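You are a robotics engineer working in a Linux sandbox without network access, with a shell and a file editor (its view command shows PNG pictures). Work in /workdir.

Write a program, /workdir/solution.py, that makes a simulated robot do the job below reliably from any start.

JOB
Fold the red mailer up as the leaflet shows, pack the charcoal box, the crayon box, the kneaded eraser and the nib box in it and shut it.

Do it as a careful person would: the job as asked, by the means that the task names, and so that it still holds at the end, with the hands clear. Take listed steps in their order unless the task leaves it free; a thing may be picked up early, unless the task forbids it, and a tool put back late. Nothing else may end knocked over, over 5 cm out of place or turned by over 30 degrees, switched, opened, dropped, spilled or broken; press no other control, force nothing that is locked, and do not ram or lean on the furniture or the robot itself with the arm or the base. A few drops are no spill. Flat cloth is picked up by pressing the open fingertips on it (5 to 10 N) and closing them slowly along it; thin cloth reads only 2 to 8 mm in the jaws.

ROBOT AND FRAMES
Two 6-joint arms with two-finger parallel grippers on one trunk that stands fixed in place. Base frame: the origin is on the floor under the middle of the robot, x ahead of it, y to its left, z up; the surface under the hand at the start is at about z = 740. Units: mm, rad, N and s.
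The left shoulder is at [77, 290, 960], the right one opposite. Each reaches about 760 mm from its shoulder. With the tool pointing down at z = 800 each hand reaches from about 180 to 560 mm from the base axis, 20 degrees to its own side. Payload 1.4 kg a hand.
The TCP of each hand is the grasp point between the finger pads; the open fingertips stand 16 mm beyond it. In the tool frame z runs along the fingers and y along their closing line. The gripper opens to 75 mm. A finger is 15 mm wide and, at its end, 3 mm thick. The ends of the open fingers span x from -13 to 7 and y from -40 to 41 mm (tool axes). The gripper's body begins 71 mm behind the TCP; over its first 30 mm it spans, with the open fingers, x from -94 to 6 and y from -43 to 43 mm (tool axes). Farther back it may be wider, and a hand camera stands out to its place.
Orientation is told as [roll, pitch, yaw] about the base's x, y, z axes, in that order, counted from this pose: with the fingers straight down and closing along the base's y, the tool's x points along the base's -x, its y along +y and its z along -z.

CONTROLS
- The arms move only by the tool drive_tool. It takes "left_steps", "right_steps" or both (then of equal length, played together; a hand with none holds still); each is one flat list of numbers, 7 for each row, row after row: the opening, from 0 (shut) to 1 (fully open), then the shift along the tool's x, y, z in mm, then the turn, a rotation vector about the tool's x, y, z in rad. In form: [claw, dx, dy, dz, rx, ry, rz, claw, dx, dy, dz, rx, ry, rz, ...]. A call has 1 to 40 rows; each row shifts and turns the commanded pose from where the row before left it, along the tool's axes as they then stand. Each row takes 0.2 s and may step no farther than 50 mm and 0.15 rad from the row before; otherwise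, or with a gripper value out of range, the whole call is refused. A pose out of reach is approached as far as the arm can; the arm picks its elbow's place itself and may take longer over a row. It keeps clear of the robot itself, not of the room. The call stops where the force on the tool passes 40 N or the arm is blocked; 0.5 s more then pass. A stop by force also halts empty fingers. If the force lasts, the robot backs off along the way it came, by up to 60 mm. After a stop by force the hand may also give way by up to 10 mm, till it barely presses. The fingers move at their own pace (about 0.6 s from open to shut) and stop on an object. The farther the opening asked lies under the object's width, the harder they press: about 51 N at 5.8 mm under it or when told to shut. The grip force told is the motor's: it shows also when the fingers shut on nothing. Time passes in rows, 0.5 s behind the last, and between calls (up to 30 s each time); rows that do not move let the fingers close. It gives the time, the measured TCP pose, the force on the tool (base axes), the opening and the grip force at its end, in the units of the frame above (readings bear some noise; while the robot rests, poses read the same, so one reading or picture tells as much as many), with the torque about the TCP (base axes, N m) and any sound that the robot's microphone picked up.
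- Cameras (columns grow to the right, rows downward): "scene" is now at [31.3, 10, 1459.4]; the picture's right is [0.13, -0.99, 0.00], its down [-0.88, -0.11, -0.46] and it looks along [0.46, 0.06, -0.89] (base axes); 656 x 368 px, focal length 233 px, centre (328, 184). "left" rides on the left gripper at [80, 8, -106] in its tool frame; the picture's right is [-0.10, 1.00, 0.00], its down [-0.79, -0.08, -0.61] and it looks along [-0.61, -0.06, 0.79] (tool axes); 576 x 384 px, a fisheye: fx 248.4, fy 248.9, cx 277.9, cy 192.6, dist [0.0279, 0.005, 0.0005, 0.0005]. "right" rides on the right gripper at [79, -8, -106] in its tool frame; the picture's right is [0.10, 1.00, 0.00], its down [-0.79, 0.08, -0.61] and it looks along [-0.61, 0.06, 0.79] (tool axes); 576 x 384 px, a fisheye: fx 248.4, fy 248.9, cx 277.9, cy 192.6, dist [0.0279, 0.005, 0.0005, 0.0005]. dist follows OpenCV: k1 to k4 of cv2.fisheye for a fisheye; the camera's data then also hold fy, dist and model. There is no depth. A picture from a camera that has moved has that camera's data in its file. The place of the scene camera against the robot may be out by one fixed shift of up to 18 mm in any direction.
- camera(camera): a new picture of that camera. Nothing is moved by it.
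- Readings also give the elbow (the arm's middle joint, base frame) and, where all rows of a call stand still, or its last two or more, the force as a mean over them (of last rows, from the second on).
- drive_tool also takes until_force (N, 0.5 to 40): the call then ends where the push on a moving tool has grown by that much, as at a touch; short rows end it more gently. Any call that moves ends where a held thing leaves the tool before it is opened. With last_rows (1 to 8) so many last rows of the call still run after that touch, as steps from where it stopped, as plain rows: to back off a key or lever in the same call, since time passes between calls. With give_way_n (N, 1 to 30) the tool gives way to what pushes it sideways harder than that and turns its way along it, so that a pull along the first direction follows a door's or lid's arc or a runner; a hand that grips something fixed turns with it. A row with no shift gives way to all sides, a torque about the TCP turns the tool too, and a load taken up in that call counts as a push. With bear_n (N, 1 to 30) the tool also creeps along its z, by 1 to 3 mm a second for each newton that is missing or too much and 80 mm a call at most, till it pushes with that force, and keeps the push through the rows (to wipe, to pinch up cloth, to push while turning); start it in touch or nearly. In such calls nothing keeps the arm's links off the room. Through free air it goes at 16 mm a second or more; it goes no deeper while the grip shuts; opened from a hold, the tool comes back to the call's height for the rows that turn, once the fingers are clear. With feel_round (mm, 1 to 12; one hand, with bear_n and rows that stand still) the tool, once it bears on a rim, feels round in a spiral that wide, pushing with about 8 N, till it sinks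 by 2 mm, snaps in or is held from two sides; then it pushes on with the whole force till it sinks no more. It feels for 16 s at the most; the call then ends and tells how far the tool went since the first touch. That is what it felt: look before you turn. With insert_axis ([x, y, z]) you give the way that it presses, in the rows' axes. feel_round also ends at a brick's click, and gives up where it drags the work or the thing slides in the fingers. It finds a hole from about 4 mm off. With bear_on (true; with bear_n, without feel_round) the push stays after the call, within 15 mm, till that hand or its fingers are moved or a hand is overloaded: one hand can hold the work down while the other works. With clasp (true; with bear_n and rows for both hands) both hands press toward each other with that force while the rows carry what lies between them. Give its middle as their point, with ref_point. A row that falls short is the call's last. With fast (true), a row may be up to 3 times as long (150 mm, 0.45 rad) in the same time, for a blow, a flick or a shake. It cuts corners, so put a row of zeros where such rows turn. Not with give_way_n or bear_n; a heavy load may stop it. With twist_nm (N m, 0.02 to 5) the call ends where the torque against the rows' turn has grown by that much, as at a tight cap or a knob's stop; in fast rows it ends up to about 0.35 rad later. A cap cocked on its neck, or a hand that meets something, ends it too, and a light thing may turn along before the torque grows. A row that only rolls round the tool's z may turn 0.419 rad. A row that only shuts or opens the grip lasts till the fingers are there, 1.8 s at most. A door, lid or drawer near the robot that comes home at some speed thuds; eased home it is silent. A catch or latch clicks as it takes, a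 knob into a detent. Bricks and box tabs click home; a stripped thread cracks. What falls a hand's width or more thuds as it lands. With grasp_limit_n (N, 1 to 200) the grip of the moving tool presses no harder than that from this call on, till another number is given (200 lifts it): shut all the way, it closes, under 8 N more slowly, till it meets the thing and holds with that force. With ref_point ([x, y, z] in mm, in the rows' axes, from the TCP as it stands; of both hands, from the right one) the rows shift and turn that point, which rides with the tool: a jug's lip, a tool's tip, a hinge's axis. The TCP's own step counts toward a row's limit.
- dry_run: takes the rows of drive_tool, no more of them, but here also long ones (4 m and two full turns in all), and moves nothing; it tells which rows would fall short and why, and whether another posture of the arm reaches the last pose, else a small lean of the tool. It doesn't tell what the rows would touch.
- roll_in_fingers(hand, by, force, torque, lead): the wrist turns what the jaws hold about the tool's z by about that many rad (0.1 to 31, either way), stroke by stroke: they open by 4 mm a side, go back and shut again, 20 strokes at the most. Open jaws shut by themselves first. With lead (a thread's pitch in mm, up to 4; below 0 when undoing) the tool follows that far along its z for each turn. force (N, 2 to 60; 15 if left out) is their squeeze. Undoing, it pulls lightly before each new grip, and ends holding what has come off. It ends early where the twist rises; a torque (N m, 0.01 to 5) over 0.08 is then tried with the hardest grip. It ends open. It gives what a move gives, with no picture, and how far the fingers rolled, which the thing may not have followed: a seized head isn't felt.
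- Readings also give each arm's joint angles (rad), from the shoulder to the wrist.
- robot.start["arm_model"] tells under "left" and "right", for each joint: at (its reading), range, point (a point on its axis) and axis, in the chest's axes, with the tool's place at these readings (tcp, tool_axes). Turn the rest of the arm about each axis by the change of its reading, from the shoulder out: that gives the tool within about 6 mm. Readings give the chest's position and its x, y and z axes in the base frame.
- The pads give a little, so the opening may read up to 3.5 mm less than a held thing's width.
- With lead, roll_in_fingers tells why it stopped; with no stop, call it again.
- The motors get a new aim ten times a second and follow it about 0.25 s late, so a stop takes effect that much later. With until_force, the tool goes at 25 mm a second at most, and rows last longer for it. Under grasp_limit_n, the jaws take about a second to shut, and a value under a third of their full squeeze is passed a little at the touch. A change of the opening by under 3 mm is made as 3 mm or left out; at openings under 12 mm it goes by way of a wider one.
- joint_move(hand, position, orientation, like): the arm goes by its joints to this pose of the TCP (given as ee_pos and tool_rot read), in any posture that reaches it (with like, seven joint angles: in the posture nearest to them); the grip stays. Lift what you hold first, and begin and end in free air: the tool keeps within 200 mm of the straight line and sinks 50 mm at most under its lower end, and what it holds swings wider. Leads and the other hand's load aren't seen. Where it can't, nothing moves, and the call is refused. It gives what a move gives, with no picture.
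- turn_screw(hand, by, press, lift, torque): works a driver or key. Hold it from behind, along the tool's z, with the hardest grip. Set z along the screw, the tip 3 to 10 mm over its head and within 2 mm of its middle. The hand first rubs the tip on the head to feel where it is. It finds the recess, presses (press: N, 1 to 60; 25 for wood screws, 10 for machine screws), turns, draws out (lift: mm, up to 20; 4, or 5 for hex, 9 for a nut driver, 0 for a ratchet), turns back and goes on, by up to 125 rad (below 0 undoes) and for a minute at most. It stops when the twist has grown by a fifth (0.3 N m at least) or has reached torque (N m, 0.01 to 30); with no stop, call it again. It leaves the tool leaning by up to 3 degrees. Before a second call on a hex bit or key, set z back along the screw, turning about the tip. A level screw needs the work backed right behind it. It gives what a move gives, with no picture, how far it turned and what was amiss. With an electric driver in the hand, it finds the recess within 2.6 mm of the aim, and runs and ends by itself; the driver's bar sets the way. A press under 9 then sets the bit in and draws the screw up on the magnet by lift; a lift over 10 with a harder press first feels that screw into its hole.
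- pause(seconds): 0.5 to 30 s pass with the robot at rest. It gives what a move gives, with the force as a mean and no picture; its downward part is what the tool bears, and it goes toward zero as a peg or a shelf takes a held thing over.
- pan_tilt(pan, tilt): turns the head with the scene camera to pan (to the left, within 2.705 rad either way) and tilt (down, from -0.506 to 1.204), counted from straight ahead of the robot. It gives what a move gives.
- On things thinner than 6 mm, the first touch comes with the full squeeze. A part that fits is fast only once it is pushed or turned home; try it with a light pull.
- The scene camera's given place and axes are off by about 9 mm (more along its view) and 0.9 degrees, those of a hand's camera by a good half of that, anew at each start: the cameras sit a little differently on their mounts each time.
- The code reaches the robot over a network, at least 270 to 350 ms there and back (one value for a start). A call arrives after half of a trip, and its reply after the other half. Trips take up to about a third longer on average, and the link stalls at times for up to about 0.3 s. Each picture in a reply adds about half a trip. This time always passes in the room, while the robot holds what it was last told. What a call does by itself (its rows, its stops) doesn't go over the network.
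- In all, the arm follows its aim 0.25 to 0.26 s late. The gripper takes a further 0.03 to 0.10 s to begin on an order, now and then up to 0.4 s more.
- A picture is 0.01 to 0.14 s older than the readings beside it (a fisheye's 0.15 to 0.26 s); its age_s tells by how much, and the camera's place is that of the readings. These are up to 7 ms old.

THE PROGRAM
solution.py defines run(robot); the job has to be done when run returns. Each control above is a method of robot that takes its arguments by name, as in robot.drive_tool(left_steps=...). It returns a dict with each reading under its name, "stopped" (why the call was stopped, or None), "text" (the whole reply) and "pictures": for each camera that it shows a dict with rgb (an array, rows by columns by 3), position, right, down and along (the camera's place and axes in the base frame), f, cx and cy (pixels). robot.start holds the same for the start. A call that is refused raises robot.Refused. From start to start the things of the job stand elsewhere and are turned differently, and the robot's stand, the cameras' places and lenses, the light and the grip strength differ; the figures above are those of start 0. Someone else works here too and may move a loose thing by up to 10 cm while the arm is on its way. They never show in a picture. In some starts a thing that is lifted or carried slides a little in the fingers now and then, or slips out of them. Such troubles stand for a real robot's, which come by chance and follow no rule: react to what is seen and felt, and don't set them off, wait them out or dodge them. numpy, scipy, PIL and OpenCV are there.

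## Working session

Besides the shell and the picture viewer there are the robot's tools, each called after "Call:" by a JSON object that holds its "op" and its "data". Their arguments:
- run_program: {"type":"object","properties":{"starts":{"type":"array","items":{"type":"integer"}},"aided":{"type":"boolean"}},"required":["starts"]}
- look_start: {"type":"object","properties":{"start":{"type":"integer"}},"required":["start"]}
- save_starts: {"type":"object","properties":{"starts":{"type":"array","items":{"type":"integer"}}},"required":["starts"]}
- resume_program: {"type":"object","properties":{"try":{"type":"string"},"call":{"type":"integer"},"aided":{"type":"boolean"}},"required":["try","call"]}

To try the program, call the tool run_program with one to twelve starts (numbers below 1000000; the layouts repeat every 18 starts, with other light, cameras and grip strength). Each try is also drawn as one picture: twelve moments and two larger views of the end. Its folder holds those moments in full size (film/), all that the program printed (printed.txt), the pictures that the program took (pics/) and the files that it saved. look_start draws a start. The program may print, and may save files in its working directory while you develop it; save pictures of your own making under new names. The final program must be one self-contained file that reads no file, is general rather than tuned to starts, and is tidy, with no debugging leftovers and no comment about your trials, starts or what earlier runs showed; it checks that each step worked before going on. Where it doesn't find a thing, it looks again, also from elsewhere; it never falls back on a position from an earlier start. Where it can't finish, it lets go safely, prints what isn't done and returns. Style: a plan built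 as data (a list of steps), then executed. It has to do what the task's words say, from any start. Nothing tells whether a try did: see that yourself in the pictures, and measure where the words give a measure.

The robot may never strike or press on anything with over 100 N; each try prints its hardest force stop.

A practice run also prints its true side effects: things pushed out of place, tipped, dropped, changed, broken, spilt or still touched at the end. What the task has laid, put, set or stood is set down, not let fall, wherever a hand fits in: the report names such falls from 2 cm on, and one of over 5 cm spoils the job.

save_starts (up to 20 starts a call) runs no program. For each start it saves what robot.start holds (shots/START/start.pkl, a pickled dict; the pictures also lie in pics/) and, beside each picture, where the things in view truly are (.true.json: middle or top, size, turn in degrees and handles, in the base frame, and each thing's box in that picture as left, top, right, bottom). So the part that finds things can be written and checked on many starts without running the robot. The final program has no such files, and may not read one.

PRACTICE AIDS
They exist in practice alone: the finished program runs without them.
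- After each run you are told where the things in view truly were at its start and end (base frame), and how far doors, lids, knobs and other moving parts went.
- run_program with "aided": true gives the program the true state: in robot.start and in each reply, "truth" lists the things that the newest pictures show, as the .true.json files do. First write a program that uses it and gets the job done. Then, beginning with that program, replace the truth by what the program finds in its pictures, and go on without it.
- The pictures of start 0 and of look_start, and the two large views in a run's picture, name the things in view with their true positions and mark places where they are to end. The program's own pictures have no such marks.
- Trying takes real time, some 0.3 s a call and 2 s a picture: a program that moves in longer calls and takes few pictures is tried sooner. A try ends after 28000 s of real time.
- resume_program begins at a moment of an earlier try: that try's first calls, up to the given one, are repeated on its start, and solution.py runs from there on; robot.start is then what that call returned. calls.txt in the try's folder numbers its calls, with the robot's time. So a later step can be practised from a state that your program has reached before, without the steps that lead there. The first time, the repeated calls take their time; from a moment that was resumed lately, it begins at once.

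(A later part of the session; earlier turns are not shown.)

```bash
cd /workdir && cat src/eyes.py src/survey.py src/m8.py
```

```text
def sample(image, pixels):
    flat = np.asarray(pixels, np.float32).reshape(len(pixels), -1, 2)
    return cv2.remap(image, flat, None, cv2.INTER_LINEAR).reshape(pixels.shape[:-1] + image.shape[2:])


def slopes(f, x, steps):
    r = f(x)
    return r, np.column_stack([(f(x + d) - r) / s for d, s in zip(np.diag(steps), steps)])


def disc(radius):
    return cv2.getStructuringElement(cv2.MORPH_ELLIPSE, (2 * radius + 1, 2 * radius + 1))


def table_grid(xs, ys, height):
    return np.dstack([*np.meshgrid(xs, ys, indexing='ij'), np.full((len(xs), len(ys)), TABLE + height)])


class View:
    """A picture, its camera's true pose, and which of its pixels the robot does not hide."""

    def __init__(self, name, picture, camera):
        self.name, self.picture, self.camera = name, picture, camera
        self.rgb = picture['rgb'].astype(np.float32)
        r, g, b = cv2.split(self.rgb)
        self.redness = r - (g + b) / 2
        r, g, b = cv2.split(cv2.GaussianBlur(self.rgb, (0, 0), 0.8))
        self.red = ((r > 1.45 * g + 6) & (r > 1.35 * b + 6) & (g - b < 0.2 * (r - b) + 4)).astype(np.float32)
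        rows, columns = np.indices(r.shape)
        rim = 278 if 'dist' in picture else np.inf
        self.clear = (np.hypot(columns - picture['cx'], rows - picture['cy']) < rim).astype(np.float32)

    def pixels(self, points):
        return project(self.picture, apply(inv(self.camera), points))

    def hide(self, parts, margin):
        mask = np.zeros(self.clear.shape, np.uint8)
        for part in parts:
            p = apply(inv(self.camera), (part[:, None] + part).reshape(-1, 3) / 2)
            p = p[p[:, 2] > 0.1 * np.linalg.norm(p, axis=1)]
            if len(p):
                cv2.fillConvexPoly(mask, cv2.convexHull(project(self.picture, p).round().astype(np.int32)), 1)
        self.clear *= 1 - cv2.dilate(mask, disc(margin))

    def at(self, image, points):
        return sample(image, self.pixels(points))

    def red_ends(self, pixels, normals, window):
        """For each pixel, the sharpest end of red along its outward normal, and whether there is one."""
        t = np.arange(-window - 3, window + 3.1, 0.25)
        profile = sample(self.redness, pixels[:, None] + t[None, :, None] * normals[:, None])
        fall = -4 * gaussian_filter1d(profile, 5, axis=1, order=1)[:, 12:-12]
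        best = fall.argmax(1)
        found = pixels + (t[12:-12][best] - 0.25)[:, None] * normals
        good = (fall.max(1) > 4) & (best > 0) & (best < fall.shape[1] - 1)
        return found, good & (sample(self.clear, found) > 0.99) & (sample(self.clear, pixels) > 0.99)


def with_lens(picture, lens):
    return dict(picture, cx=picture['cx'] + lens[0], cy=picture['cy'] + lens[1], f=picture['f'] + lens[2],
                fy=picture.get('fy', picture['f']) + lens[2])


def edge_normals(picture, points, ways):
    pixels = project(picture, points)
    d = project(picture, points + 0.5 * ways) - pixels
    return pixels, np.column_stack([-d[:, 1], d[:, 0]]) / np.maximum(np.linalg.norm(d, axis=1), 1e-9)[:, None]


class Shot:
    """A picture together with the arms' readings when it was taken."""

    def __init__(self, name, picture, arms):
        self.name, self.picture = name, picture
        self.states = {hand: (arm.q, arm.load(), arm.width) for hand, arm in arms.items()}
        if name in arms:
            self.mount = arms[name].mount
            self.states[name] = (joints(name, camera_pose(picture) @ inv(self.mount))[0], *self.states[name][1:])

    def camera(self, flaws):
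        if self.name not in HANDS:
            return camera_pose(self.picture) @ twist(flaws)
        return true_pose(self.name, flaws, *self.states[self.name][:2]) @ twist(flaws[24:30]) @ self.mount

    def view(self, flaws):
        own = flaws[self.name]
        view = View(self.name, with_lens(self.picture, own[30:]) if self.name in HANDS else self.picture, self.camera(own))
        for hand, (q, load, width) in self.states.items():
            parts = arm_parts(hand, true_pose(hand, flaws[hand], q, load), width)
            view.hide(parts[:13] if hand == self.name else parts, 7 if self.name in HANDS else 4)
        return view
SURVEY_XS, SURVEY_YS = np.arange(100.0, 900.0, 4.0), np.arange(-460.0, 460.0, 4.0)
SCENE_SPREAD = np.array([0.012, 0.012, 0.012, 12.0, 12.0, 14.0])


def find_leaflet(view):
    """How far ahead the foot of the white leaflet stands, or None."""
    grid = table_grid(SURVEY_XS, SURVEY_YS[np.abs(SURVEY_YS) < 370], 0)
    clear = view.at(view.clear, grid) > 0.99
    grey = view.at(view.rgb, grid).min(2)
    white = (clear & (grey > 1.55 * np.median(grey[clear]))).astype(np.uint8)
    count, _, boxes, _ = cv2.connectedComponentsWithStats(cv2.morphologyEx(white, cv2.MORPH_OPEN, disc(1)))
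    return min((SURVEY_XS[top] for _, top, wide, _, _ in boxes[1:] if wide > 35 and SURVEY_XS[top] > 500), default=None)


def find_blank(view):
    """The rough pose of the flat blank, or None."""
    grid = table_grid(SURVEY_XS, SURVEY_YS, CARD)
    signs, options = view.at((2 * view.red - 1) * view.clear, grid), []
    for yaw in np.radians(np.arange(0, 360, 4)):
        shape = np.zeros((141, 141), np.uint8)
        for *_, outline in PANELS.values():
            cv2.fillPoly(shape, [(70 + (outline @ turn(yaw * EZ).T)[:, 1::-1] / 4).round().astype(np.int32)], 1)
        pattern = 2 * shape.astype(np.float32) - cv2.dilate(shape, disc(6))
        score = cv2.filter2D(signs, -1, pattern / np.abs(pattern).sum(), borderType=cv2.BORDER_CONSTANT)
        i, j = np.unravel_index(score.argmax(), score.shape)
        options.append((score[i, j], SURVEY_XS[i], SURVEY_YS[j], yaw))
    return on_table(*max(options)[1:]) if max(options)[0] > 0.55 else None


def fit_flat(view, box, windows):
    """The flat blank's pose in a camera's axes and the weights of that measurement, or None."""
    (points, ways), seen = FLAT_EDGES, inv(view.camera) @ box
    for window in windows:
        pixels, normals = edge_normals(view.picture, apply(seen, points), ways @ seen[:3, :3].T)
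        found, good = view.red_ends(pixels, normals, window)
        if good.sum() < 60:
            return None

        def miss(x):
            at = project(with_lens(view.picture, x[6:]), apply(twist(x) @ seen, points[good]))
            return ((at - found[good]) * normals[good]).sum(1)
        for _ in range(4):
            r, J = slopes(miss, np.zeros(9), [1e-5] * 3 + [1e-3] * 6)
            w = 1 / (1 + (r * 8 / window) ** 2)
            H = (J.T * w) @ J
            seen = twist(-np.linalg.solve(H[:6, :6] + 1e-3 * np.eye(6), (J.T * w)[:6] @ r)) @ seen
    if (np.abs(r) < 1.0).sum() < max(60, 0.7 * good.sum()):
        return None
    spread = np.linalg.inv(H + 1e-6 * np.eye(9)) * 0.3 ** 2 + np.diag([1.1e-3] * 3 + [0.3] * 3 + [0.01] * 3) ** 2
    return seen, np.linalg.cholesky(np.linalg.inv(spread)).T


def calibrate(sightings, box):
    """Fits the arms' and cameras' flaws, and the blank's place, to sightings of the flat blank."""
    n = len(FLAW_MEAN)
    mean = np.r_[FLAW_MEAN, FLAW_MEAN, np.zeros(6), place_of(box)]
    spread = np.r_[FLAW_SPREAD, FLAW_SPREAD, SCENE_SPREAD, 40, 40, 0.1]
    spans = {'left': np.arange(n), 'right': np.arange(n, 2 * n), 'scene': np.arange(2 * n, 2 * n + 6)}
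    x = mean.copy()
    for tolerance in (1e9, 1e9, 200, 60, 60):
        H, g, misses = np.diag(spread ** -2.0), (x - mean) / spread ** 2, []
        for shot, seen, weights in sightings:
            def miss(y):
                off = inv(shot.camera(y)) @ on_table(*y[-3:]) @ inv(seen)
                return weights @ np.r_[rotvec(off[:3, :3]), off[:3, 3], y[30:33] if shot.name in HANDS else (0, 0, 0)]
            at = np.r_[spans[shot.name], -3, -2, -1]
            r, J = slopes(miss, x[at], spread[at] * 1e-2)
            H[np.ix_(at, at)] += J.T @ J / (1 + r @ r / tolerance)
            g[at] += J.T @ r / (1 + r @ r / tolerance)
            misses.append(np.linalg.norm(r))
        x = x - np.linalg.solve(H, g)
    return {name: x[at] for name, at in spans.items()}, on_table(*x[-3:]), np.array(misses)


def viewpoints(job, hand, count):
    """Poses over the table from which pictures of the blank tell most about where the fingertips truly go."""
    chance, edges = np.random.default_rng(0), apply(job.box, FLAT_EDGES[0])
    options, wanted, known = [], 0.0, np.eye(30)
    for _ in range(900):
        at = chance.uniform((280, -90, 55), (min(600, job.far - 90), 300, 130)) * (1, SIDE[hand], 1) + TABLE * EZ
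        heading, tilt, lean = chance.uniform((0, -45, -25), (360, 45, 45))
        camera = swung(EX, EY, heading)
        way = Way(tool(swung(EZ, np.cross(EZ, camera), tilt), camera, lean), at, 0)
        if ease(hand, way.pose) < 0.25:
            continue
        body, q = np.vstack(arm_parts(hand, way.pose, 0)), joints(hand, way.pose)[0]
        if body[:, 2].min() < TABLE + 48 or body[:, 0].max() > job.far - 25 or (body[:, 1] * SIDE[hand]).min() < -230:
            continue
        load = gravity(hand, q)

        def moved(y):
            T = true_pose(hand, FLAW_MEAN[:30] + y * FLAW_SPREAD[:30], q, load)
            off = inv(way.pose) @ T @ twist(y[24:] * FLAW_SPREAD[24:30])
            return np.r_[apply(T, TIP), cv2.Rodrigues(off[:3, :3])[0].ravel() / 0.002, off[:3, 3] / 0.5]
        J = slopes(moved, np.zeros(30), np.full(30, 0.01))[1]
        wanted = wanted + J[:3].T @ J[:3]
        u, v = project(job.robot.start['pictures'][hand], apply(inv(way.pose @ job.arms[hand].mount), edges)).T
        if ((np.abs(u - 278) < 235) & (v > 15) & (v < 150 + 1.3 * np.abs(u - 278)) & (v < 340)).mean() > 0.55:
            options.append((J[3:].T @ J[3:], q, way))
    chosen = []
    for _ in range(min(count, len(options))):
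        chosen.append(options.pop(np.argmin([np.trace(np.linalg.solve(known + o[0], wanted)) for o in options])))
        known = known + chosen[-1][0]
    q = job.arms[hand].q
    while chosen:
        _, q, way = chosen.pop(np.argmin([np.abs(o[1] - q).sum() for o in chosen]))
        yield way


def survey(job):
    """Finds the blank and the leaflet, with the hands out of the head's view."""
    job.stand_aside()
    for pan, tilt in ((0.0, 1.05), (0.15, 1.15), (-0.15, 0.9)):
        job.robot.pan_tilt(pan=pan, tilt=tilt)
        view = job.view('scene')
        job.box, job.far = find_blank(view), find_leaflet(view)
        if job.box is not None and job.far is not None:
            return
    raise Trouble('the flat mailer and its leaflet are not to be seen')


def measure_arms(job):
    """Uses the flat blank as a target to learn where the hands and cameras truly are."""
    shots = [job.shot('scene')]
    for hand in HANDS:
        for way in viewpoints(job, hand, 13):
            job.travel({hand: [way] * 3}, 75, np.eye(4))
            shots.append(job.shot(hand))
        job.stand_aside(hand)
    for windows in ((30, 20, 12, 6, 3, 3), (8, 4, 3, 3)):
        plain = {name: np.r_[flaws[:30], 0 * flaws[30:]] for name, flaws in job.flaws.items()}
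        fits = [(shot, fit_flat(shot.view(plain), job.box, windows if shot.name in HANDS else (4, 3, 3))) for shot in shots]
        sightings = [(shot, *fit) for shot, fit in fits if fit]
        job.flaws, job.box, misses = calibrate(sightings, job.box)
        job.tell(len(sightings), misses.round(1))
    for hand, arm in job.arms.items():
        arm.flaws = job.flaws[hand]
        arm.goal = arm.here(arm.goal.opening)
    good = [shot.name for (shot, _, _), miss in zip(sightings, misses) if miss < 10]
    if min(map(good.count, HANDS)) < 7 or 'scene' not in good:
        raise Trouble('the blank was not seen well enough')
def run(robot):
    import time
    robot=Logged(robot);shots=[]
    try:
        job=Job(robot);job.tell=print
        old=job.shot
        def shot(c):
            s=old(c);shots.append(s.__dict__);return s
        job.shot=shot
        survey(job);print(place_of(job.box),job.far);job.shot('left');job.shot('right')
        t=time.process_time();measure_arms(job);print(place_of(job.box),time.process_time()-t,{k:v.round(4) for k,v in job.flaws.items()})
        job.home();[job.shot(c) for c in ('scene','left','right')]
    except Exception:
        import traceback;print(traceback.format_exc()[-700:])
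    finally: robot.dump();_pk.dump((shots,job.flaws,job.box),open('shots.pkl','wb'))
```

```bash
cd /workdir && cat src/arm.py src/flap.py src/job.py
```

```text
TIP = np.array([0.0, 0.0, 16.0])
LAG = np.array([4.8, 6.0, 9.0, 6.8, 7.3, 6.2]) * 1e-3
LAG_BY_LOAD = np.array([0.0, 0.85, 0.0, 2.0, 4.0, 0.0]) * 1e-3


class Trouble(Exception):
    """A step could not be done."""


class Way:
    """A waypoint: the tool's turn, where a point of it is, the jaws' opening and the force put on things there."""

    def __init__(self, R, at, opening, force=(0, 0, 0), point=TIP, torque=(0, 0, 0)):
        self.R, self.opening = R, float(opening)
        self.at, self.force, self.point, self.torque = [np.array(v, float) for v in (at, force, point, torque)]
        self.pose = pose(R, self.at - R @ self.point)

    def but(self, shift=0.0, **changes):
        kept = dict(R=self.R, at=self.at + shift, opening=self.opening, force=self.force, point=self.point,
                    torque=self.torque)
        return Way(**{**kept, **changes})

    def free(self, shift=0.0, **changes):
        return self.but(shift, **{'force': (0, 0, 0), 'torque': (0, 0, 0), **changes})

    def carried(self, T):
        R = T[:3, :3]
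        return Way(R @ self.R, apply(T, self.at), self.opening, R @ self.force, self.point, R @ self.torque)

    def about(self, point):
        lever = self.R @ (self.point - point)
        return self.but(-lever, point=point, torque=self.torque + np.cross(lever, self.force))

    def toward(self, other, t):
        start = self.about(other.point)
        at, force, torque = [(1 - t) * getattr(start, k) + t * getattr(other, k) for k in ('at', 'force', 'torque')]
        return Way(self.R @ turn(t * rotvec(self.R.T @ other.R)), at, other.opening, force, other.point, torque)

    def rows_to(self, other, speed):
        start = self.about(other.point)
        return 1 + int(max(np.linalg.norm(other.at - start.at) / speed,
                           np.linalg.norm(rotvec(self.R.T @ other.R)) / min(0.11, 0.04 + speed / 200),
                           np.linalg.norm((other.force - self.force) * [1, 1, 0.4]) / 1.3,
                           abs(other.opening - self.opening) / 20))


class Arm:
    """Turns true tool poses into rows for the motors, allowing for the arm's flaws and its joints' friction."""

    def __init__(self, hand, reply):
        self.hand = hand
        self.flaws = FLAW_MEAN.copy()
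        self.heading = np.zeros(6)
        self.read(reply)
        self.rest(75.0)
        self.mount = inv(self.reading) @ camera_pose(reply['pictures'][hand])

    def read(self, reply):
        self.reading = read_pose(reply, self.hand)
        self.q = joints(self.hand, self.reading)[0]
        self.width = reply[self.hand + '_grip_width']

    def rest(self, opening):
        """Takes the place that was read as the one commanded."""
        self.command, self.aim = self.reading, self.q
        self.goal = self.here(opening)

    def trail(self):
        return joints(self.hand, self.command)[0] - self.q

    def load(self):
        return gravity(self.hand, self.q) - STIFFNESS * self.trail()

    def now(self):
        return true_pose(self.hand, self.flaws, self.q, self.load())

    def here(self, opening, point=TIP):
        T = self.now()
        return Way(T[:3, :3], apply(T, point), opening, point=point)

    def felt(self, point=TIP):
        """The force that a point of the tool puts on what it touches, from how far the joints trail."""
        J = jacobian(self.hand, self.q)
        J = (J[:3] + np.cross(J[3:].T, self.reading[:3, :3] @ point).T) / 1e3
        friction = LAG + LAG_BY_LOAD * np.abs(self.load())
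        return np.linalg.lstsq((J / (STIFFNESS * friction)).T, self.trail() / friction - 0.8 * self.heading,
                               rcond=None)[0]

    def solve(self, way):
        """Motor angles that truly give this waypoint, their room to the limits, and the lead the command needs."""
        wrench = np.r_[way.force, way.about(np.zeros(3)).torque] / 1e3
        q, room = joints(self.hand, way.pose)
        for _ in range(3):
            push, weight = jacobian(self.hand, q).T @ wrench, gravity(self.hand, q)
            lead = push / STIFFNESS + self.heading * (LAG + LAG_BY_LOAD * np.abs(weight - push))
            truly = true_pose(self.hand, self.flaws, q, weight - STIFFNESS * lead)
            q, room = joints(self.hand, way.pose @ inv(truly) @ forward(self.hand, q))
        return q, room, lead

    def row(self, way):
        q, room, _ = self.solve(way)
        if room < -0.01:
            raise Trouble('the %s hand cannot reach %s' % (self.hand, way.at.round()))
        self.heading = np.clip(self.heading + (q - self.aim) / 0.003, -1, 1)
        self.aim, _, lead = self.solve(way)
        command = forward(self.hand, self.aim + lead)
        step = inv(self.command) @ command
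        shift, spin = step[:3, 3], rotvec(step[:3, :3])
        share = 1 / max(1.0, np.linalg.norm(shift) / 49.0, np.linalg.norm(spin) / 0.148)
        self.command, self.goal = self.command @ pose(turn(share * spin), share * shift), way
        return [min(1.0, max(0.0, way.opening / 75.0)), *(share * shift), *(share * spin)]


class Rig:
    """Both arms, driven together along waypoints."""

    def __init__(self, robot):
        self.robot = robot
        self.arms = {hand: Arm(hand, robot.start) for hand in HANDS}
        self.heard, self.carrying = '', None

    def move(self, paths, speed=25.0, frame=np.eye(4), **options):
        """Takes each hand through its waypoints, the n-th ones together; speed is in mm a row."""
        last, rows = {hand: self.arms[hand].goal for hand in paths}, []
        for k in range(max(map(len, paths.values()))):
            ahead = {hand: path[min(k, len(path) - 1)].carried(frame) for hand, path in paths.items()}
            n = max(last[hand].rows_to(ahead[hand], speed) for hand in paths)
            rows += [{hand: last[hand].toward(ahead[hand], (i + 1) / n) for hand in paths} for i in range(n)]
            last = ahead
        while rows:
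            steps = {hand + '_steps': [float(x) for row in rows[:40] for x in self.arms[hand].row(row[hand])]
                     for hand in paths}
            reply = self.robot.drive_tool(**steps, **options)
            self.heard += reply['text']
            for arm in self.arms.values():
                arm.read(reply)
            why = reply['stopped'] or ('out of reach' if 'out of reach' in reply['text'] else '')
            idle = {hand: [arm.goal] for hand, arm in self.arms.items() if hand not in paths and arm.goal.force.any()}
            for arm in self.arms.values() if why else ():
                arm.rest(arm.goal.opening)
            if why and (self.carrying or 'left the tool' not in why):
                raise Trouble('a move was cut short: ' + why)
            if why and idle:
                self.move(idle)
            row = re.search(r'row (\d+)', why)
            rows = rows[max(1, int(row.group(1))) if row else 40:]
CORNER = TIP + 6.0 * EX
MIDDLE = np.array([0.0, 35.0, 0.0])
PINCH_ANGLE = 45.0


def swung(a, b, degrees):
    return np.cos(np.radians(degrees)) * np.asarray(a) + np.sin(np.radians(degrees)) * np.asarray(b)


def tool(back, camera, lean=0.0):
    """Tool axes with the wrist toward back, then leaned toward the side that the camera is on."""
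    z = -swung(back, camera, lean)
    y = unit(np.cross(z, camera))
    return np.column_stack([np.cross(y, z), y, z])


def fingertip(R, toward, opening, outside=0.0):
    """The tool point at the corner of the finger that lies toward a direction."""
    return CORNER + (opening / 2 + outside) * np.sign(R[:, 1] @ toward) * EY


def ease(hand, T):
    """How well an arm holds a pose: the room in its joints, and between its wrist and the stand's plate."""
    q, room = joints(hand, T)
    _, axes, at = chain(hand, q)
    balls = np.array([at[3], (at[2] + at[3]) / 2, at[4] + 60 * SIDE[hand] * axes[4], at[4], apply(T, (85, 0, -120))])
    gap = np.hypot(np.maximum(balls[:, 0] - 150, 0), np.maximum(np.abs(balls[:, 2] - 872) - 23, 0))
    return min(room, (gap - [52, 46, 46, 36, 27]).min() / 100)


def placed(x, y, degrees):
    """The box's pose with the blank's middle at x, y, turned from where the lid points straight ahead."""
    return on_table(x, y, np.radians(degrees - 90)) @ pose(None, -MIDDLE)


def slide(start, end, haste=2.5):
    """Poses of the box on its way from one to another, turning about the blank's middle."""
    a, b = apply(start, MIDDLE), apply(end, MIDDLE)
    spin = rotvec(end[:3, :3] @ start[:3, :3].T)
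    count = 1 + int(max(np.linalg.norm(spin) / 0.13, np.linalg.norm(b - a) / 30))
    return [pose(turn(t * spin) @ start[:3, :3], a + min(1.0, haste * t) * (b - a)) @ pose(None, -MIDDLE)
            for t in np.linspace(0, 1, count + 1)[1:]]


class Grip:
    """A way for one hand to take a flap whose crease lies on the table."""

    def __init__(self, hand, name, hinge, length, camera, lean):
        self.hand, self.name, self.length, self.lean = hand, name, length, lean
        self.hinge, self.axis = np.array([*hinge, CARD / 2]), PANELS[name][2]
        self.out, self.camera = np.cross(EZ, self.axis), camera * self.axis

    def along(self, angle):
        return swung(self.out, EZ, angle)

    def tool(self, angle):
        return tool(self.along(angle), self.camera, self.lean)

    def way(self, angle, depth, opening=0.0, press=0.0, torque=0.0):
        lever = (self.length - depth) * self.along(angle)
        return Way(self.tool(angle), self.hinge + lever, opening, -press * EZ, CORNER,
                   torque * self.axis + press * np.cross(lever, EZ))

    def ease(self, box, angles, depth=15.0):
        return min(ease(self.hand, box @ self.way(angle, depth).pose) for angle in angles)

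    def ease_to_take(self, box):
        edge = self.hinge + self.length * self.out
        ways = [Way(self.tool(PINCH_ANGLE), edge + 15 * self.out, 0), Way(self.tool(82), edge - 25 * self.out, 0),
                Way(self.tool(90), edge + 60 * EZ, 0), Way(self.tool(128), edge - 30 * self.out + 18 * EZ, 0)]
        return min(ease(self.hand, box @ way.pose) for way in ways)


SPOTS = {'front': ([(-40, -51.6), (40, -51.6)], 52.1), 'tuck': ([(-35, 203.8), (0, 203.8), (35, 203.8)], 45.6)}


def grips(name, hands=HANDS):
    hinges, length = SPOTS[name]
    return [Grip(hand, name, hinge, length, camera, lean)
            for hand in hands for hinge in hinges for camera in (-1, 1) for lean in (0, 18, 32)]
BENCH = pose(None, (0, 0, TABLE))


def upright(camera):
    return tool(EZ, unit(np.asarray(camera) * [1, 1, 0]))


def toward_shoulder(hand, at):
    return unit([60.0 - at[0], 300.0 * SIDE[hand] - at[1], 0.0])


def easiest(options, least=0.06):
    """Of (merit, choice) pairs, the best choice."""
    merit, choice = max(options, key=lambda option: option[0], default=(-1.0, None))
    if merit < least:
        raise Trouble('it lies out of reach')
    return choice


class Job(Rig):
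    """The arms together with what is known of the mailer: its pose and its creases' angles."""

    def __init__(self, robot):
        super().__init__(robot)
        self.box, self.angles, self.rests = None, dict.fromkeys(PANELS, 0.0), {}
        self.items, self.far, self.near, self.leftmost = {}, None, None, None
        self.flaws = {'scene': np.zeros(6), **{hand: arm.flaws for hand, arm in self.arms.items()}}

    def shot(self, camera):
        return Shot(camera, self.robot.camera(camera=camera)['pictures'][camera], self.arms)

    def view(self, camera):
        return self.shot(camera).view(self.flaws)

    def sideways(self):
        """Where the long walls are raised: with the front wall to the right and the lid to the left."""
        return placed(min(480.0, self.far - 245), -75, 100)

    def facing(self):
        """Where the rest is done: with the front wall toward the robot."""
        return on_table(min(415.0, self.far - 195), 0, -np.pi / 2)

    def clear_height(self):
        return 50.0 if self.angles['front'] < 8 else 100.0

    def go(self, hand, *ways, speed=25.0, frame=None, **options):
        self.move({hand: ways}, speed, self.box if frame is None else frame, **options)

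    def goal(self, hand):
        return self.arms[hand].goal.carried(inv(self.box))

    def where(self, hand, point=TIP):
        return apply(inv(self.box) @ self.arms[hand].now(), point)

    def travel(self, goals, height=0.0, frame=None, **options):
        """Takes hands through the air, no lower than a height, the wrists turning joint by joint."""
        paths = {}
        for hand, ways in goals.items():
            ways = [way.carried(self.box if frame is None else frame) for way in ways]
            ends = [self.arms[hand].goal.free().about(TIP), ways[0].about(TIP)]
            a, b = [way.but(max(0.0, TABLE + height - way.at[2]) * EZ) for way in ends]
            qa, qb = [joints(hand, way.pose)[0] for way in (a, b)]
            paths[hand] = [a] + [b.but((1 - t) * (a.at - b.at), R=forward(hand, qa + t * (qb - qa))[:3, :3])
                                 for t in (0.25, 0.5, 0.75)] + [b] + ways
        self.move(paths, 40.0, **options)

    def home(self, *hands, height=110.0):
        spots = {hand: np.array([340.0, 300.0 * SIDE[hand], 160.0]) for hand in hands or HANDS}
        self.travel({hand: [Way(upright(-EX), at, 75)] for hand, at in spots.items()}, height, BENCH)

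    def stand_aside(self, *hands):
        self.travel({hand: [Way(upright(swung(-EX, EY, 45 * SIDE[hand])), (290, 440 * SIDE[hand], 200), 0)] * 3
                     for hand in hands or HANDS}, 110, BENCH)

    def bent(self, name, angle):
        """Notes where a crease springs back to from an angle."""
        self.angles[name] = max(self.angles[name], 0.68 * angle - 15)

    def hold_down(self, hand, R, at, force, height=90.0):
        way = Way(R, (*at, CARD), 14, -force * EZ, fingertip(R, -EZ, 14, 2.5))
        self.travel({hand: [way.free(70 * EZ), way.free(10 * EZ)]}, height)
        self.go(hand, way.free(-3 * EZ), way, speed=4)

    def let_up(self, hand, shift=70 * EZ):
        way = self.goal(hand)
        self.go(hand, way.free(), way.free(6 * EZ), way.free(14 * EZ), way.free(shift))
```

```bash
cd /workdir && cat src/walls.py src/sides.py
```

```text
DRAG_SPOTS = [np.array([s * x, y, CARD]) for s in (-1, 1)
              for x, y in ((116, -74), (116, 76), (126, 0), (183, 0), (106, 160), (45, 226), (60, -80))]
DRAG_PRESS, TABLE_GRIP = 8.0, 0.55


def best_drag(job, path):
    """Two spots on small panels, one for each hand, by which the blank can be slid farthest along a path."""
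    options = []
    for a, b, lean in product(DRAG_SPOTS, DRAG_SPOTS, (10, 32)):
        if np.linalg.norm(a - b) < 220:
            continue
        ways = {hand: Way(tool(EZ, unit(np.cross(EZ, a - b)), lean), at, 0, point=CORNER)
                for hand, at in zip(HANDS, (a, b))}
        count, least = -1, 0.4
        for box in [job.box] + path:
            room = min(ease(hand, box @ way.pose) for hand, way in ways.items())
            if room < 0.15 or apply(box, [a, b])[:, 0].min() < job.near or (box[:3, :3] @ unit(a - b))[1] < 0.5:
                break
            count, least = count + 1, min(least, room)
        if count > 0:
            options.append((count + least + np.linalg.norm(a - b) / 400 - lean / 300, (ways, path[:count])))
    return easiest(options)


def drag(job, goal):
    """Slides the flat blank toward a goal under the fingertips of both hands."""
    ways, path = best_drag(job, slide(job.box, goal))
    job.travel({hand: [way.but(50 * EZ), way.but(10 * EZ)] for hand, way in ways.items()}, 60)
    paths = {}
    for hand, way in ways.items():
        stops = [way.but(force=-DRAG_PRESS * EZ).carried(box) for box in [job.box] + path]
        pulls = [TABLE_GRIP * DRAG_PRESS * (b.at - a.at) / max(5.0, np.linalg.norm(b.at - a.at))
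                 for a, b in zip(stops, stops[1:])]
        paths[hand] = ([stops[0].free(z * EZ) for z in (6, 2, -2)] + [stops[0]]
                       + [stop.but(force=stop.force + pull) for stop, pull in zip(stops, pulls[:1] + pulls)]
                       + [stops[-1], stops[-1].free(), stops[-1].free(8 * EZ), stops[-1].free(60 * EZ)])
    job.move(paths, 14)
    job.box = path[-1]


def pry(job, grip):
    """Tips a flat flap up by its edge while the other finger bears on the card beyond its crease."""
    hand, wide, shut = grip.hand, grip.length + 22, grip.length - 2
    anchor = fingertip(grip.tool(90), -grip.out, grip.length + 11)

    def way(angle, opening, press=0.0, torque=0.0, push=0.0):
        return Way(grip.tool(angle), grip.hinge - 11 * grip.out + EZ, opening, -press * EZ - push * grip.out, anchor,
                   torque * grip.axis)
    job.travel({hand: [way(86.5, wide).but(50 * EZ), way(86.5, wide).but(10 * EZ)]}, 50)
    job.go(hand, way(86.5, wide).but(-3 * EZ), way(86.5, wide, 22, -300), speed=3)
    job.go(hand, *[way(86.5, shut, 22, -300, 3.5)] * 2, grasp_limit_n=16)
    job.go(hand, *[way(angle, shut, 22, min(160, 12 * (angle - 90)), 3.5)
                   for angle in (*range(88, 112, 2), 120, 127)], speed=3)
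    job.note('pry', hand)
    job.bent(grip.name, 42)
    last = job.goal(hand).but(opening=70)
    job.go(hand, last, last.free(), last.free(10 * EZ), last.free(60 * EZ, R=grip.tool(100)), speed=10,
           grasp_limit_n=200)


def take(job, grip):
    """Slips one finger under a flap that stands a little off the table and pinches it."""
    hand, R = grip.hand, grip.tool(42)
    edge = grip.hinge + grip.length * grip.along(job.angles[grip.name])
    depth = (edge[2] - 4.5) / grip.along(42)[2] + 2

    def way(shift, opening):
        return Way(R, edge - (depth - 2) * grip.along(42) + shift, opening, point=fingertip(R, grip.out, opening))
    job.travel({hand: [way(22 * grip.out + 50 * EZ, 22), way(22 * grip.out + 8 * EZ, 22)]}, 50)
    job.go(hand, way(22 * grip.out, 22), way(-3 * grip.out, 22), *[way(-3 * grip.out + EZ, 9)] * 3,
           *[way(3 * EZ, 0)] * 3, *[grip.way(42, depth)] * 2, speed=4)
    return depth


def pinched(job, hand):
    return 1.0 < job.arms[hand].width < 5.0


def let_go(job, grip, angle, depth):
    job.go(grip.hand, grip.way(angle, depth), *[grip.way(angle, depth, 30)] * 2, speed=8)
    job.go(grip.hand, grip.way(angle, -35, 30))


def pinch(job, grip, depth, height=90.0):
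    """Takes a flap that stands clear of the table."""
    angle = job.angles[grip.name]
    job.travel({grip.hand: [grip.way(angle, -30, 32), grip.way(angle, -5, 32)]}, height)
    job.go(grip.hand, grip.way(angle, depth, 32), *[grip.way(angle, depth)] * 3, speed=7)


def front_grip(job):
    return easiest((min(0.4, g.ease_to_take(job.box), g.ease(job.box, (45, 90, 130), 22)) - g.lean / 300, g)
                   for g in grips('front', ['right']))


def pry_front(job):
    pry(job, front_grip(job))


def pry_tuck(job):
    pry(job, easiest((min(0.4, g.ease_to_take(job.box)) - g.lean / 300 - abs(g.hinge[0]) / 1000, g)
                     for g in grips('tuck', ['left'])))


def lid_point(angle, radius, x=0.0):
    """A point on the outer face of the back wall and lid while they stand in one plane."""
    return np.array([x, 51.6, CARD / 2]) + radius * swung(EY, EZ, angle) - CARD / 2 * swung(EY, EZ, angle + 90)


def raise_back(job):
    nearer = -np.sign(job.box[0, 0]) * EX

    def way(angle, radius, slope, share=1.0):
        R = tool(swung(EY, EZ, slope), nearer, 15)
        return Way(R, lid_point(angle, radius), 0, share * 210 / radius * swung(EY, EZ, angle + 90),
                   fingertip(R, -EY, 0, 2.5))
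    job.hold_down('right', tool(swung(-EY, EZ, 43), nearer, 15), (0, -33), 20)
    under = way(0, 215, 45, 0).but(5 * EZ)
    job.travel({'left': [under.but(50 * EZ), under.but(8 * EZ)]}, 50)
    job.go('left', under, under.but(-30 * EY), way(8, 170, 45), speed=5)
    job.go('left', way(25, 160, 42), way(45, 150, 42), way(65, 125, 45), way(85, 90, 50), way(102, 65, 50),
           way(80, 55, 45, 0.3), way(45, 55, 42, 0), way(70, 45, 42, 0), speed=14)
    job.go('left', way(90, 45, 46, 0.7), way(110, 45, 52), way(128, 45, 56), way(145, 44, 60, 2),
           way(164, 42, 64, 2.8), speed=6)
    job.robot.pause(seconds=12)
    job.note('164', 'left')
    job.bent('back', 146)
    job.go('left', way(145, 44, 60, 0.7), way(125, 44, 54, 0.3), way(100, 44, 50, 0), way(70, 45, 45, 0),
           way(35, 90, 45, 0), speed=10)
    job.let_up('right', 80 * swung(-EY, EZ, 50))


def raise_front(job):
    grip = front_grip(job)
    depth = take(job, grip)
    if pinched(job, grip.hand):
        job.go(grip.hand, *[grip.way(angle, depth, press=2, torque=200) for angle in (60, 80, 97)], speed=6)
        job.robot.pause(seconds=4)
        job.note('97', grip.hand, grip.hand, 'scene')
        job.go(grip.hand, grip.way(76, depth), speed=6)
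        job.bent('front', 100)
    let_go(job, grip, 52, depth)
HOLD_DEPTH, CARRY_ANGLE = 24.0, 72.0
WORKER, TAG = {-1: 'left', 1: 'right'}, {-1: ' L', 1: ' R'}


def leaning(s, outward, frontward):
    """Tool axes with the camera toward the box's front, the wrist leaned toward side s and toward the front."""
    return tool(swung(EZ, s * EX, outward), -EY, frontward)


def carry(job, grip, path):
    """Pinches the front wall and slides the box along a path by it."""
    pinch(job, grip, HOLD_DEPTH)
    if not pinched(job, grip.hand):
        raise Trouble('the front wall was missed')
    way = grip.way(max(CARRY_ANGLE, job.angles['front']), HOLD_DEPTH).but(EZ)
    job.move({grip.hand: [way.carried(box) for box in [job.box] + path]}, 14)
    job.box = path[-1]


def turn_round(job):
    path = slide(job.box, job.facing(), 1.0)

    def reach(grip):
        return np.cumprod([grip.ease(box, [job.angles['front'], CARRY_ANGLE]) > 0.2 for box in [job.box] + path]).sum() - 1
    grip = easiest((reach(g) - g.lean / 100, g) for g in grips('front'))
    job.home(*[hand for hand in HANDS if hand != grip.hand])
    carry(job, grip, path[:reach(grip)])
    let_go(job, grip, job.angles['front'], HOLD_DEPTH)
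    job.home(grip.hand)


def holding(s):
    return Grip(WORKER[-s], 'front', (-s * 60, -51.6), 52.1, s, 36)


def hold_front(job, s):
    """The other hand takes the front wall, sets the box straight and bears down on the upright wall."""
    grip = holding(s)
    carry(job, grip, slide(job.box, job.facing(), 1.0))
    rest = job.angles['front']
    job.go(grip.hand, grip.way(max(CARRY_ANGLE, rest), HOLD_DEPTH, press=6),
           grip.way(max(83, rest), HOLD_DEPTH, press=12, torque=100 * (rest < 80)), speed=6)
    job.rests['front'], job.angles['front'] = rest, max(83, rest)


def fold_ear(job, s, wall):
    hand, name, back = WORKER[s], wall + ' ear' + TAG[s], wall == 'back'

    def way(angle, share=1.0, radius=31.0):
        t = back * np.interp(angle, (20, 100), (0, 1))
        T = frames({**job.angles, name: angle, 'back': (1 - t) * job.angles['back'] + t * 90})[name]
        return Way(tool(swung(EZ, -EY, 4 * back + 20 * t), -s * EX, -30),
                   apply(T, (s * (94.8 + radius), 75 if back else -75, -4)), 0,
                   share * (55 / radius * T[:3, 2] - 1.5 * t * EZ), CORNER)
    start = way(job.angles[name] - 22, 0)
    job.travel({hand: [start.but([s * 25, 0, 45]), start]}, 70)
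    most = 154 if back else 143
    job.go(hand, *[way(angle) for angle in np.linspace(job.angles[name] + 15, most, 8)], *[way(most)] * 16, speed=8)
    job.angles[name] = most
    job.note('ear', hand)
    job.angles[name] = 82
    job.go(hand, way(115, 0.5), way(90, 0.1), way(60, 0), way(60, 0).but([s * 25, 0, 45]), speed=10)


def release_front(job, s):
    grip = holding(s)
    job.angles['front'] = job.rests['front']
    job.go(grip.hand, grip.way(job.angles['front'], HOLD_DEPTH, press=4), speed=6)
    let_go(job, grip, job.angles['front'], HOLD_DEPTH)
    job.go(grip.hand, job.goal(grip.hand).but([-s * 90, -20, 20]), speed=40)


def side_way(s, outer, roll, radius, opening, outward, share=1.0):
    """The finger on the inner half of a side wall that is raised and rolled by these angles."""
    tag = TAG[s]
    T = frames({'outer' + tag: outer, 'top' + tag: roll / 2, 'inner' + tag: roll / 2})['inner' + tag]
    at = apply(T, (s * (158.2 + radius), np.interp(roll, (60, 120), (-20, -10)), -CARD / 2))
    R = leaning(s, outward, np.interp(outer, (25, 70), (0, 38)))
    point = fingertip(R, -s * EX, opening, 2.5) if radius < 50 else fingertip(R, -s * EX, opening, 4.5) - 18 * EZ
    return Way(R, at, opening, share * 110 / radius * (T[:3, 2] + s * T[:3, 0] * (roll > 110)), point)


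def raise_side(job, s):
    """Tips the box to get a finger under a side wall, and folds that up."""
    hand, holder = WORKER[s], WORKER[-s]
    under = side_way(s, 6, 7, 50, 0, 45, 0)
    job.travel({hand: [under.but([s * 32, 0, 50]), under.but([s * 32, 0, 8])]}, 70)
    held, crease = job.goal(holder), pose(None, -s * 98.2 * EX)
    tipped = held.free().carried(crease @ pose(turn(-s * 0.125 * EY)) @ inv(crease))
    job.move({hand: [under.but(s * 32 * EX)] * 3 + [under], holder: [held.free(), tipped]}, 5, job.box)
    job.move({hand: [side_way(s, 14, 14, 50, 0, 45, 0.3)], holder: [held.free(), held]}, 5, job.box)
    job.go(hand, *[side_way(s, *k) for k in ((30, 20, 50, 0, 45, 0.5), (47, 22, 34, 0, 35, 0.4), (66, 22, 35, 0, 15, 0.4),
                                             (88, 24, 36, 10, 0, 0.5))], speed=9)
    job.angles['outer' + TAG[s]] = 90
    job.note('up', hand)


def roll_in(job, s):
    """Rolls the inner wall over the ears and squeezes it, low down, till its tab drops into the slot."""
    hand, tag = WORKER[s], TAG[s]
    job.go(WORKER[-s], holding(s).way(90, HOLD_DEPTH, press=12, torque=100))
    job.go(hand, *[side_way(s, 90, *k, 0) for k in ((60, 37, 45), (95, 37, 54), (125, 37, 50), (150, 37, 38), (168, 37, 26))],
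           speed=5)
    job.angles.update({'top' + tag: 78, 'inner' + tag: 102, 'front': 90, 'back': 87})
    job.note('168', hand)

    def astride(z, opening, press=0.0):
        return Way(leaning(s, 0, 38), (s * 94.7, -13, z), opening, -press * EZ, CORNER)
    job.heard = ''
    job.go(hand, *[astride(14, 16, -2).but(-3 * s * EX)] * 2, *[astride(14, 0, -2)] * 3, speed=3)
    for opening in (8.5, 9.2, 7.8):
        job.go(hand, *[astride(15, 15)] * 2, *[astride(31, 15)] * 2, *[astride(29, opening)] * 4,
               astride(27, opening, 12), *[astride(21, opening, 17)] * 3, astride(19, opening), speed=4)
        job.note('stroke', hand)
        if 'click' in job.heard:
            break
    job.go(hand, *[astride(19, 32)] * 3, astride(72, 32).but(-5 * EY), astride(80, 32).but([s * 60, -20, 0]),
           speed=14)
    job.rests['front'] = 84
    job.note('off', hand)


def press_home(job, s):
    hand = WORKER[s]

    def way(z, press=0.0):
        return Way(leaning(s, 0, 34), (s * 92, -16, z), 0, -press * EZ, CORNER)
    job.go(hand, *[way(72)] * 3, way(62), way(53), *[way(54, 23)] * 2, speed=4)
    job.note('pressed', hand)
    job.go(hand, way(56), way(68), way(75).but([s * 60, -20, 0]))
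    job.angles.update({'top' + TAG[s]: 90, 'inner' + TAG[s]: 90})
    job.rests['front'] = 88


def square_back(job, s):
    """Nudges the back wall upright from behind, so that its ears lie low enough for the side wall to roll over."""
    def way(x, y):
        return Way(tool(EZ, s * EX, 50), (s * x, y, 95), 0, point=CORNER)
    behind = apply(frames(job.angles)['lid'], (0, 145, 0))[1] + 32
    job.travel({WORKER[s]: [way(170, -20), way(170, behind), way(113, behind)]}, 95)
    job.go(WORKER[s], way(113, 40), way(113, 40), speed=6)
    job.note('square', WORKER[s], 'scene', WORKER[s])
    job.angles['back'] = 88
    job.go(WORKER[s], way(115, 88), way(170, 90), way(170, -20))
```

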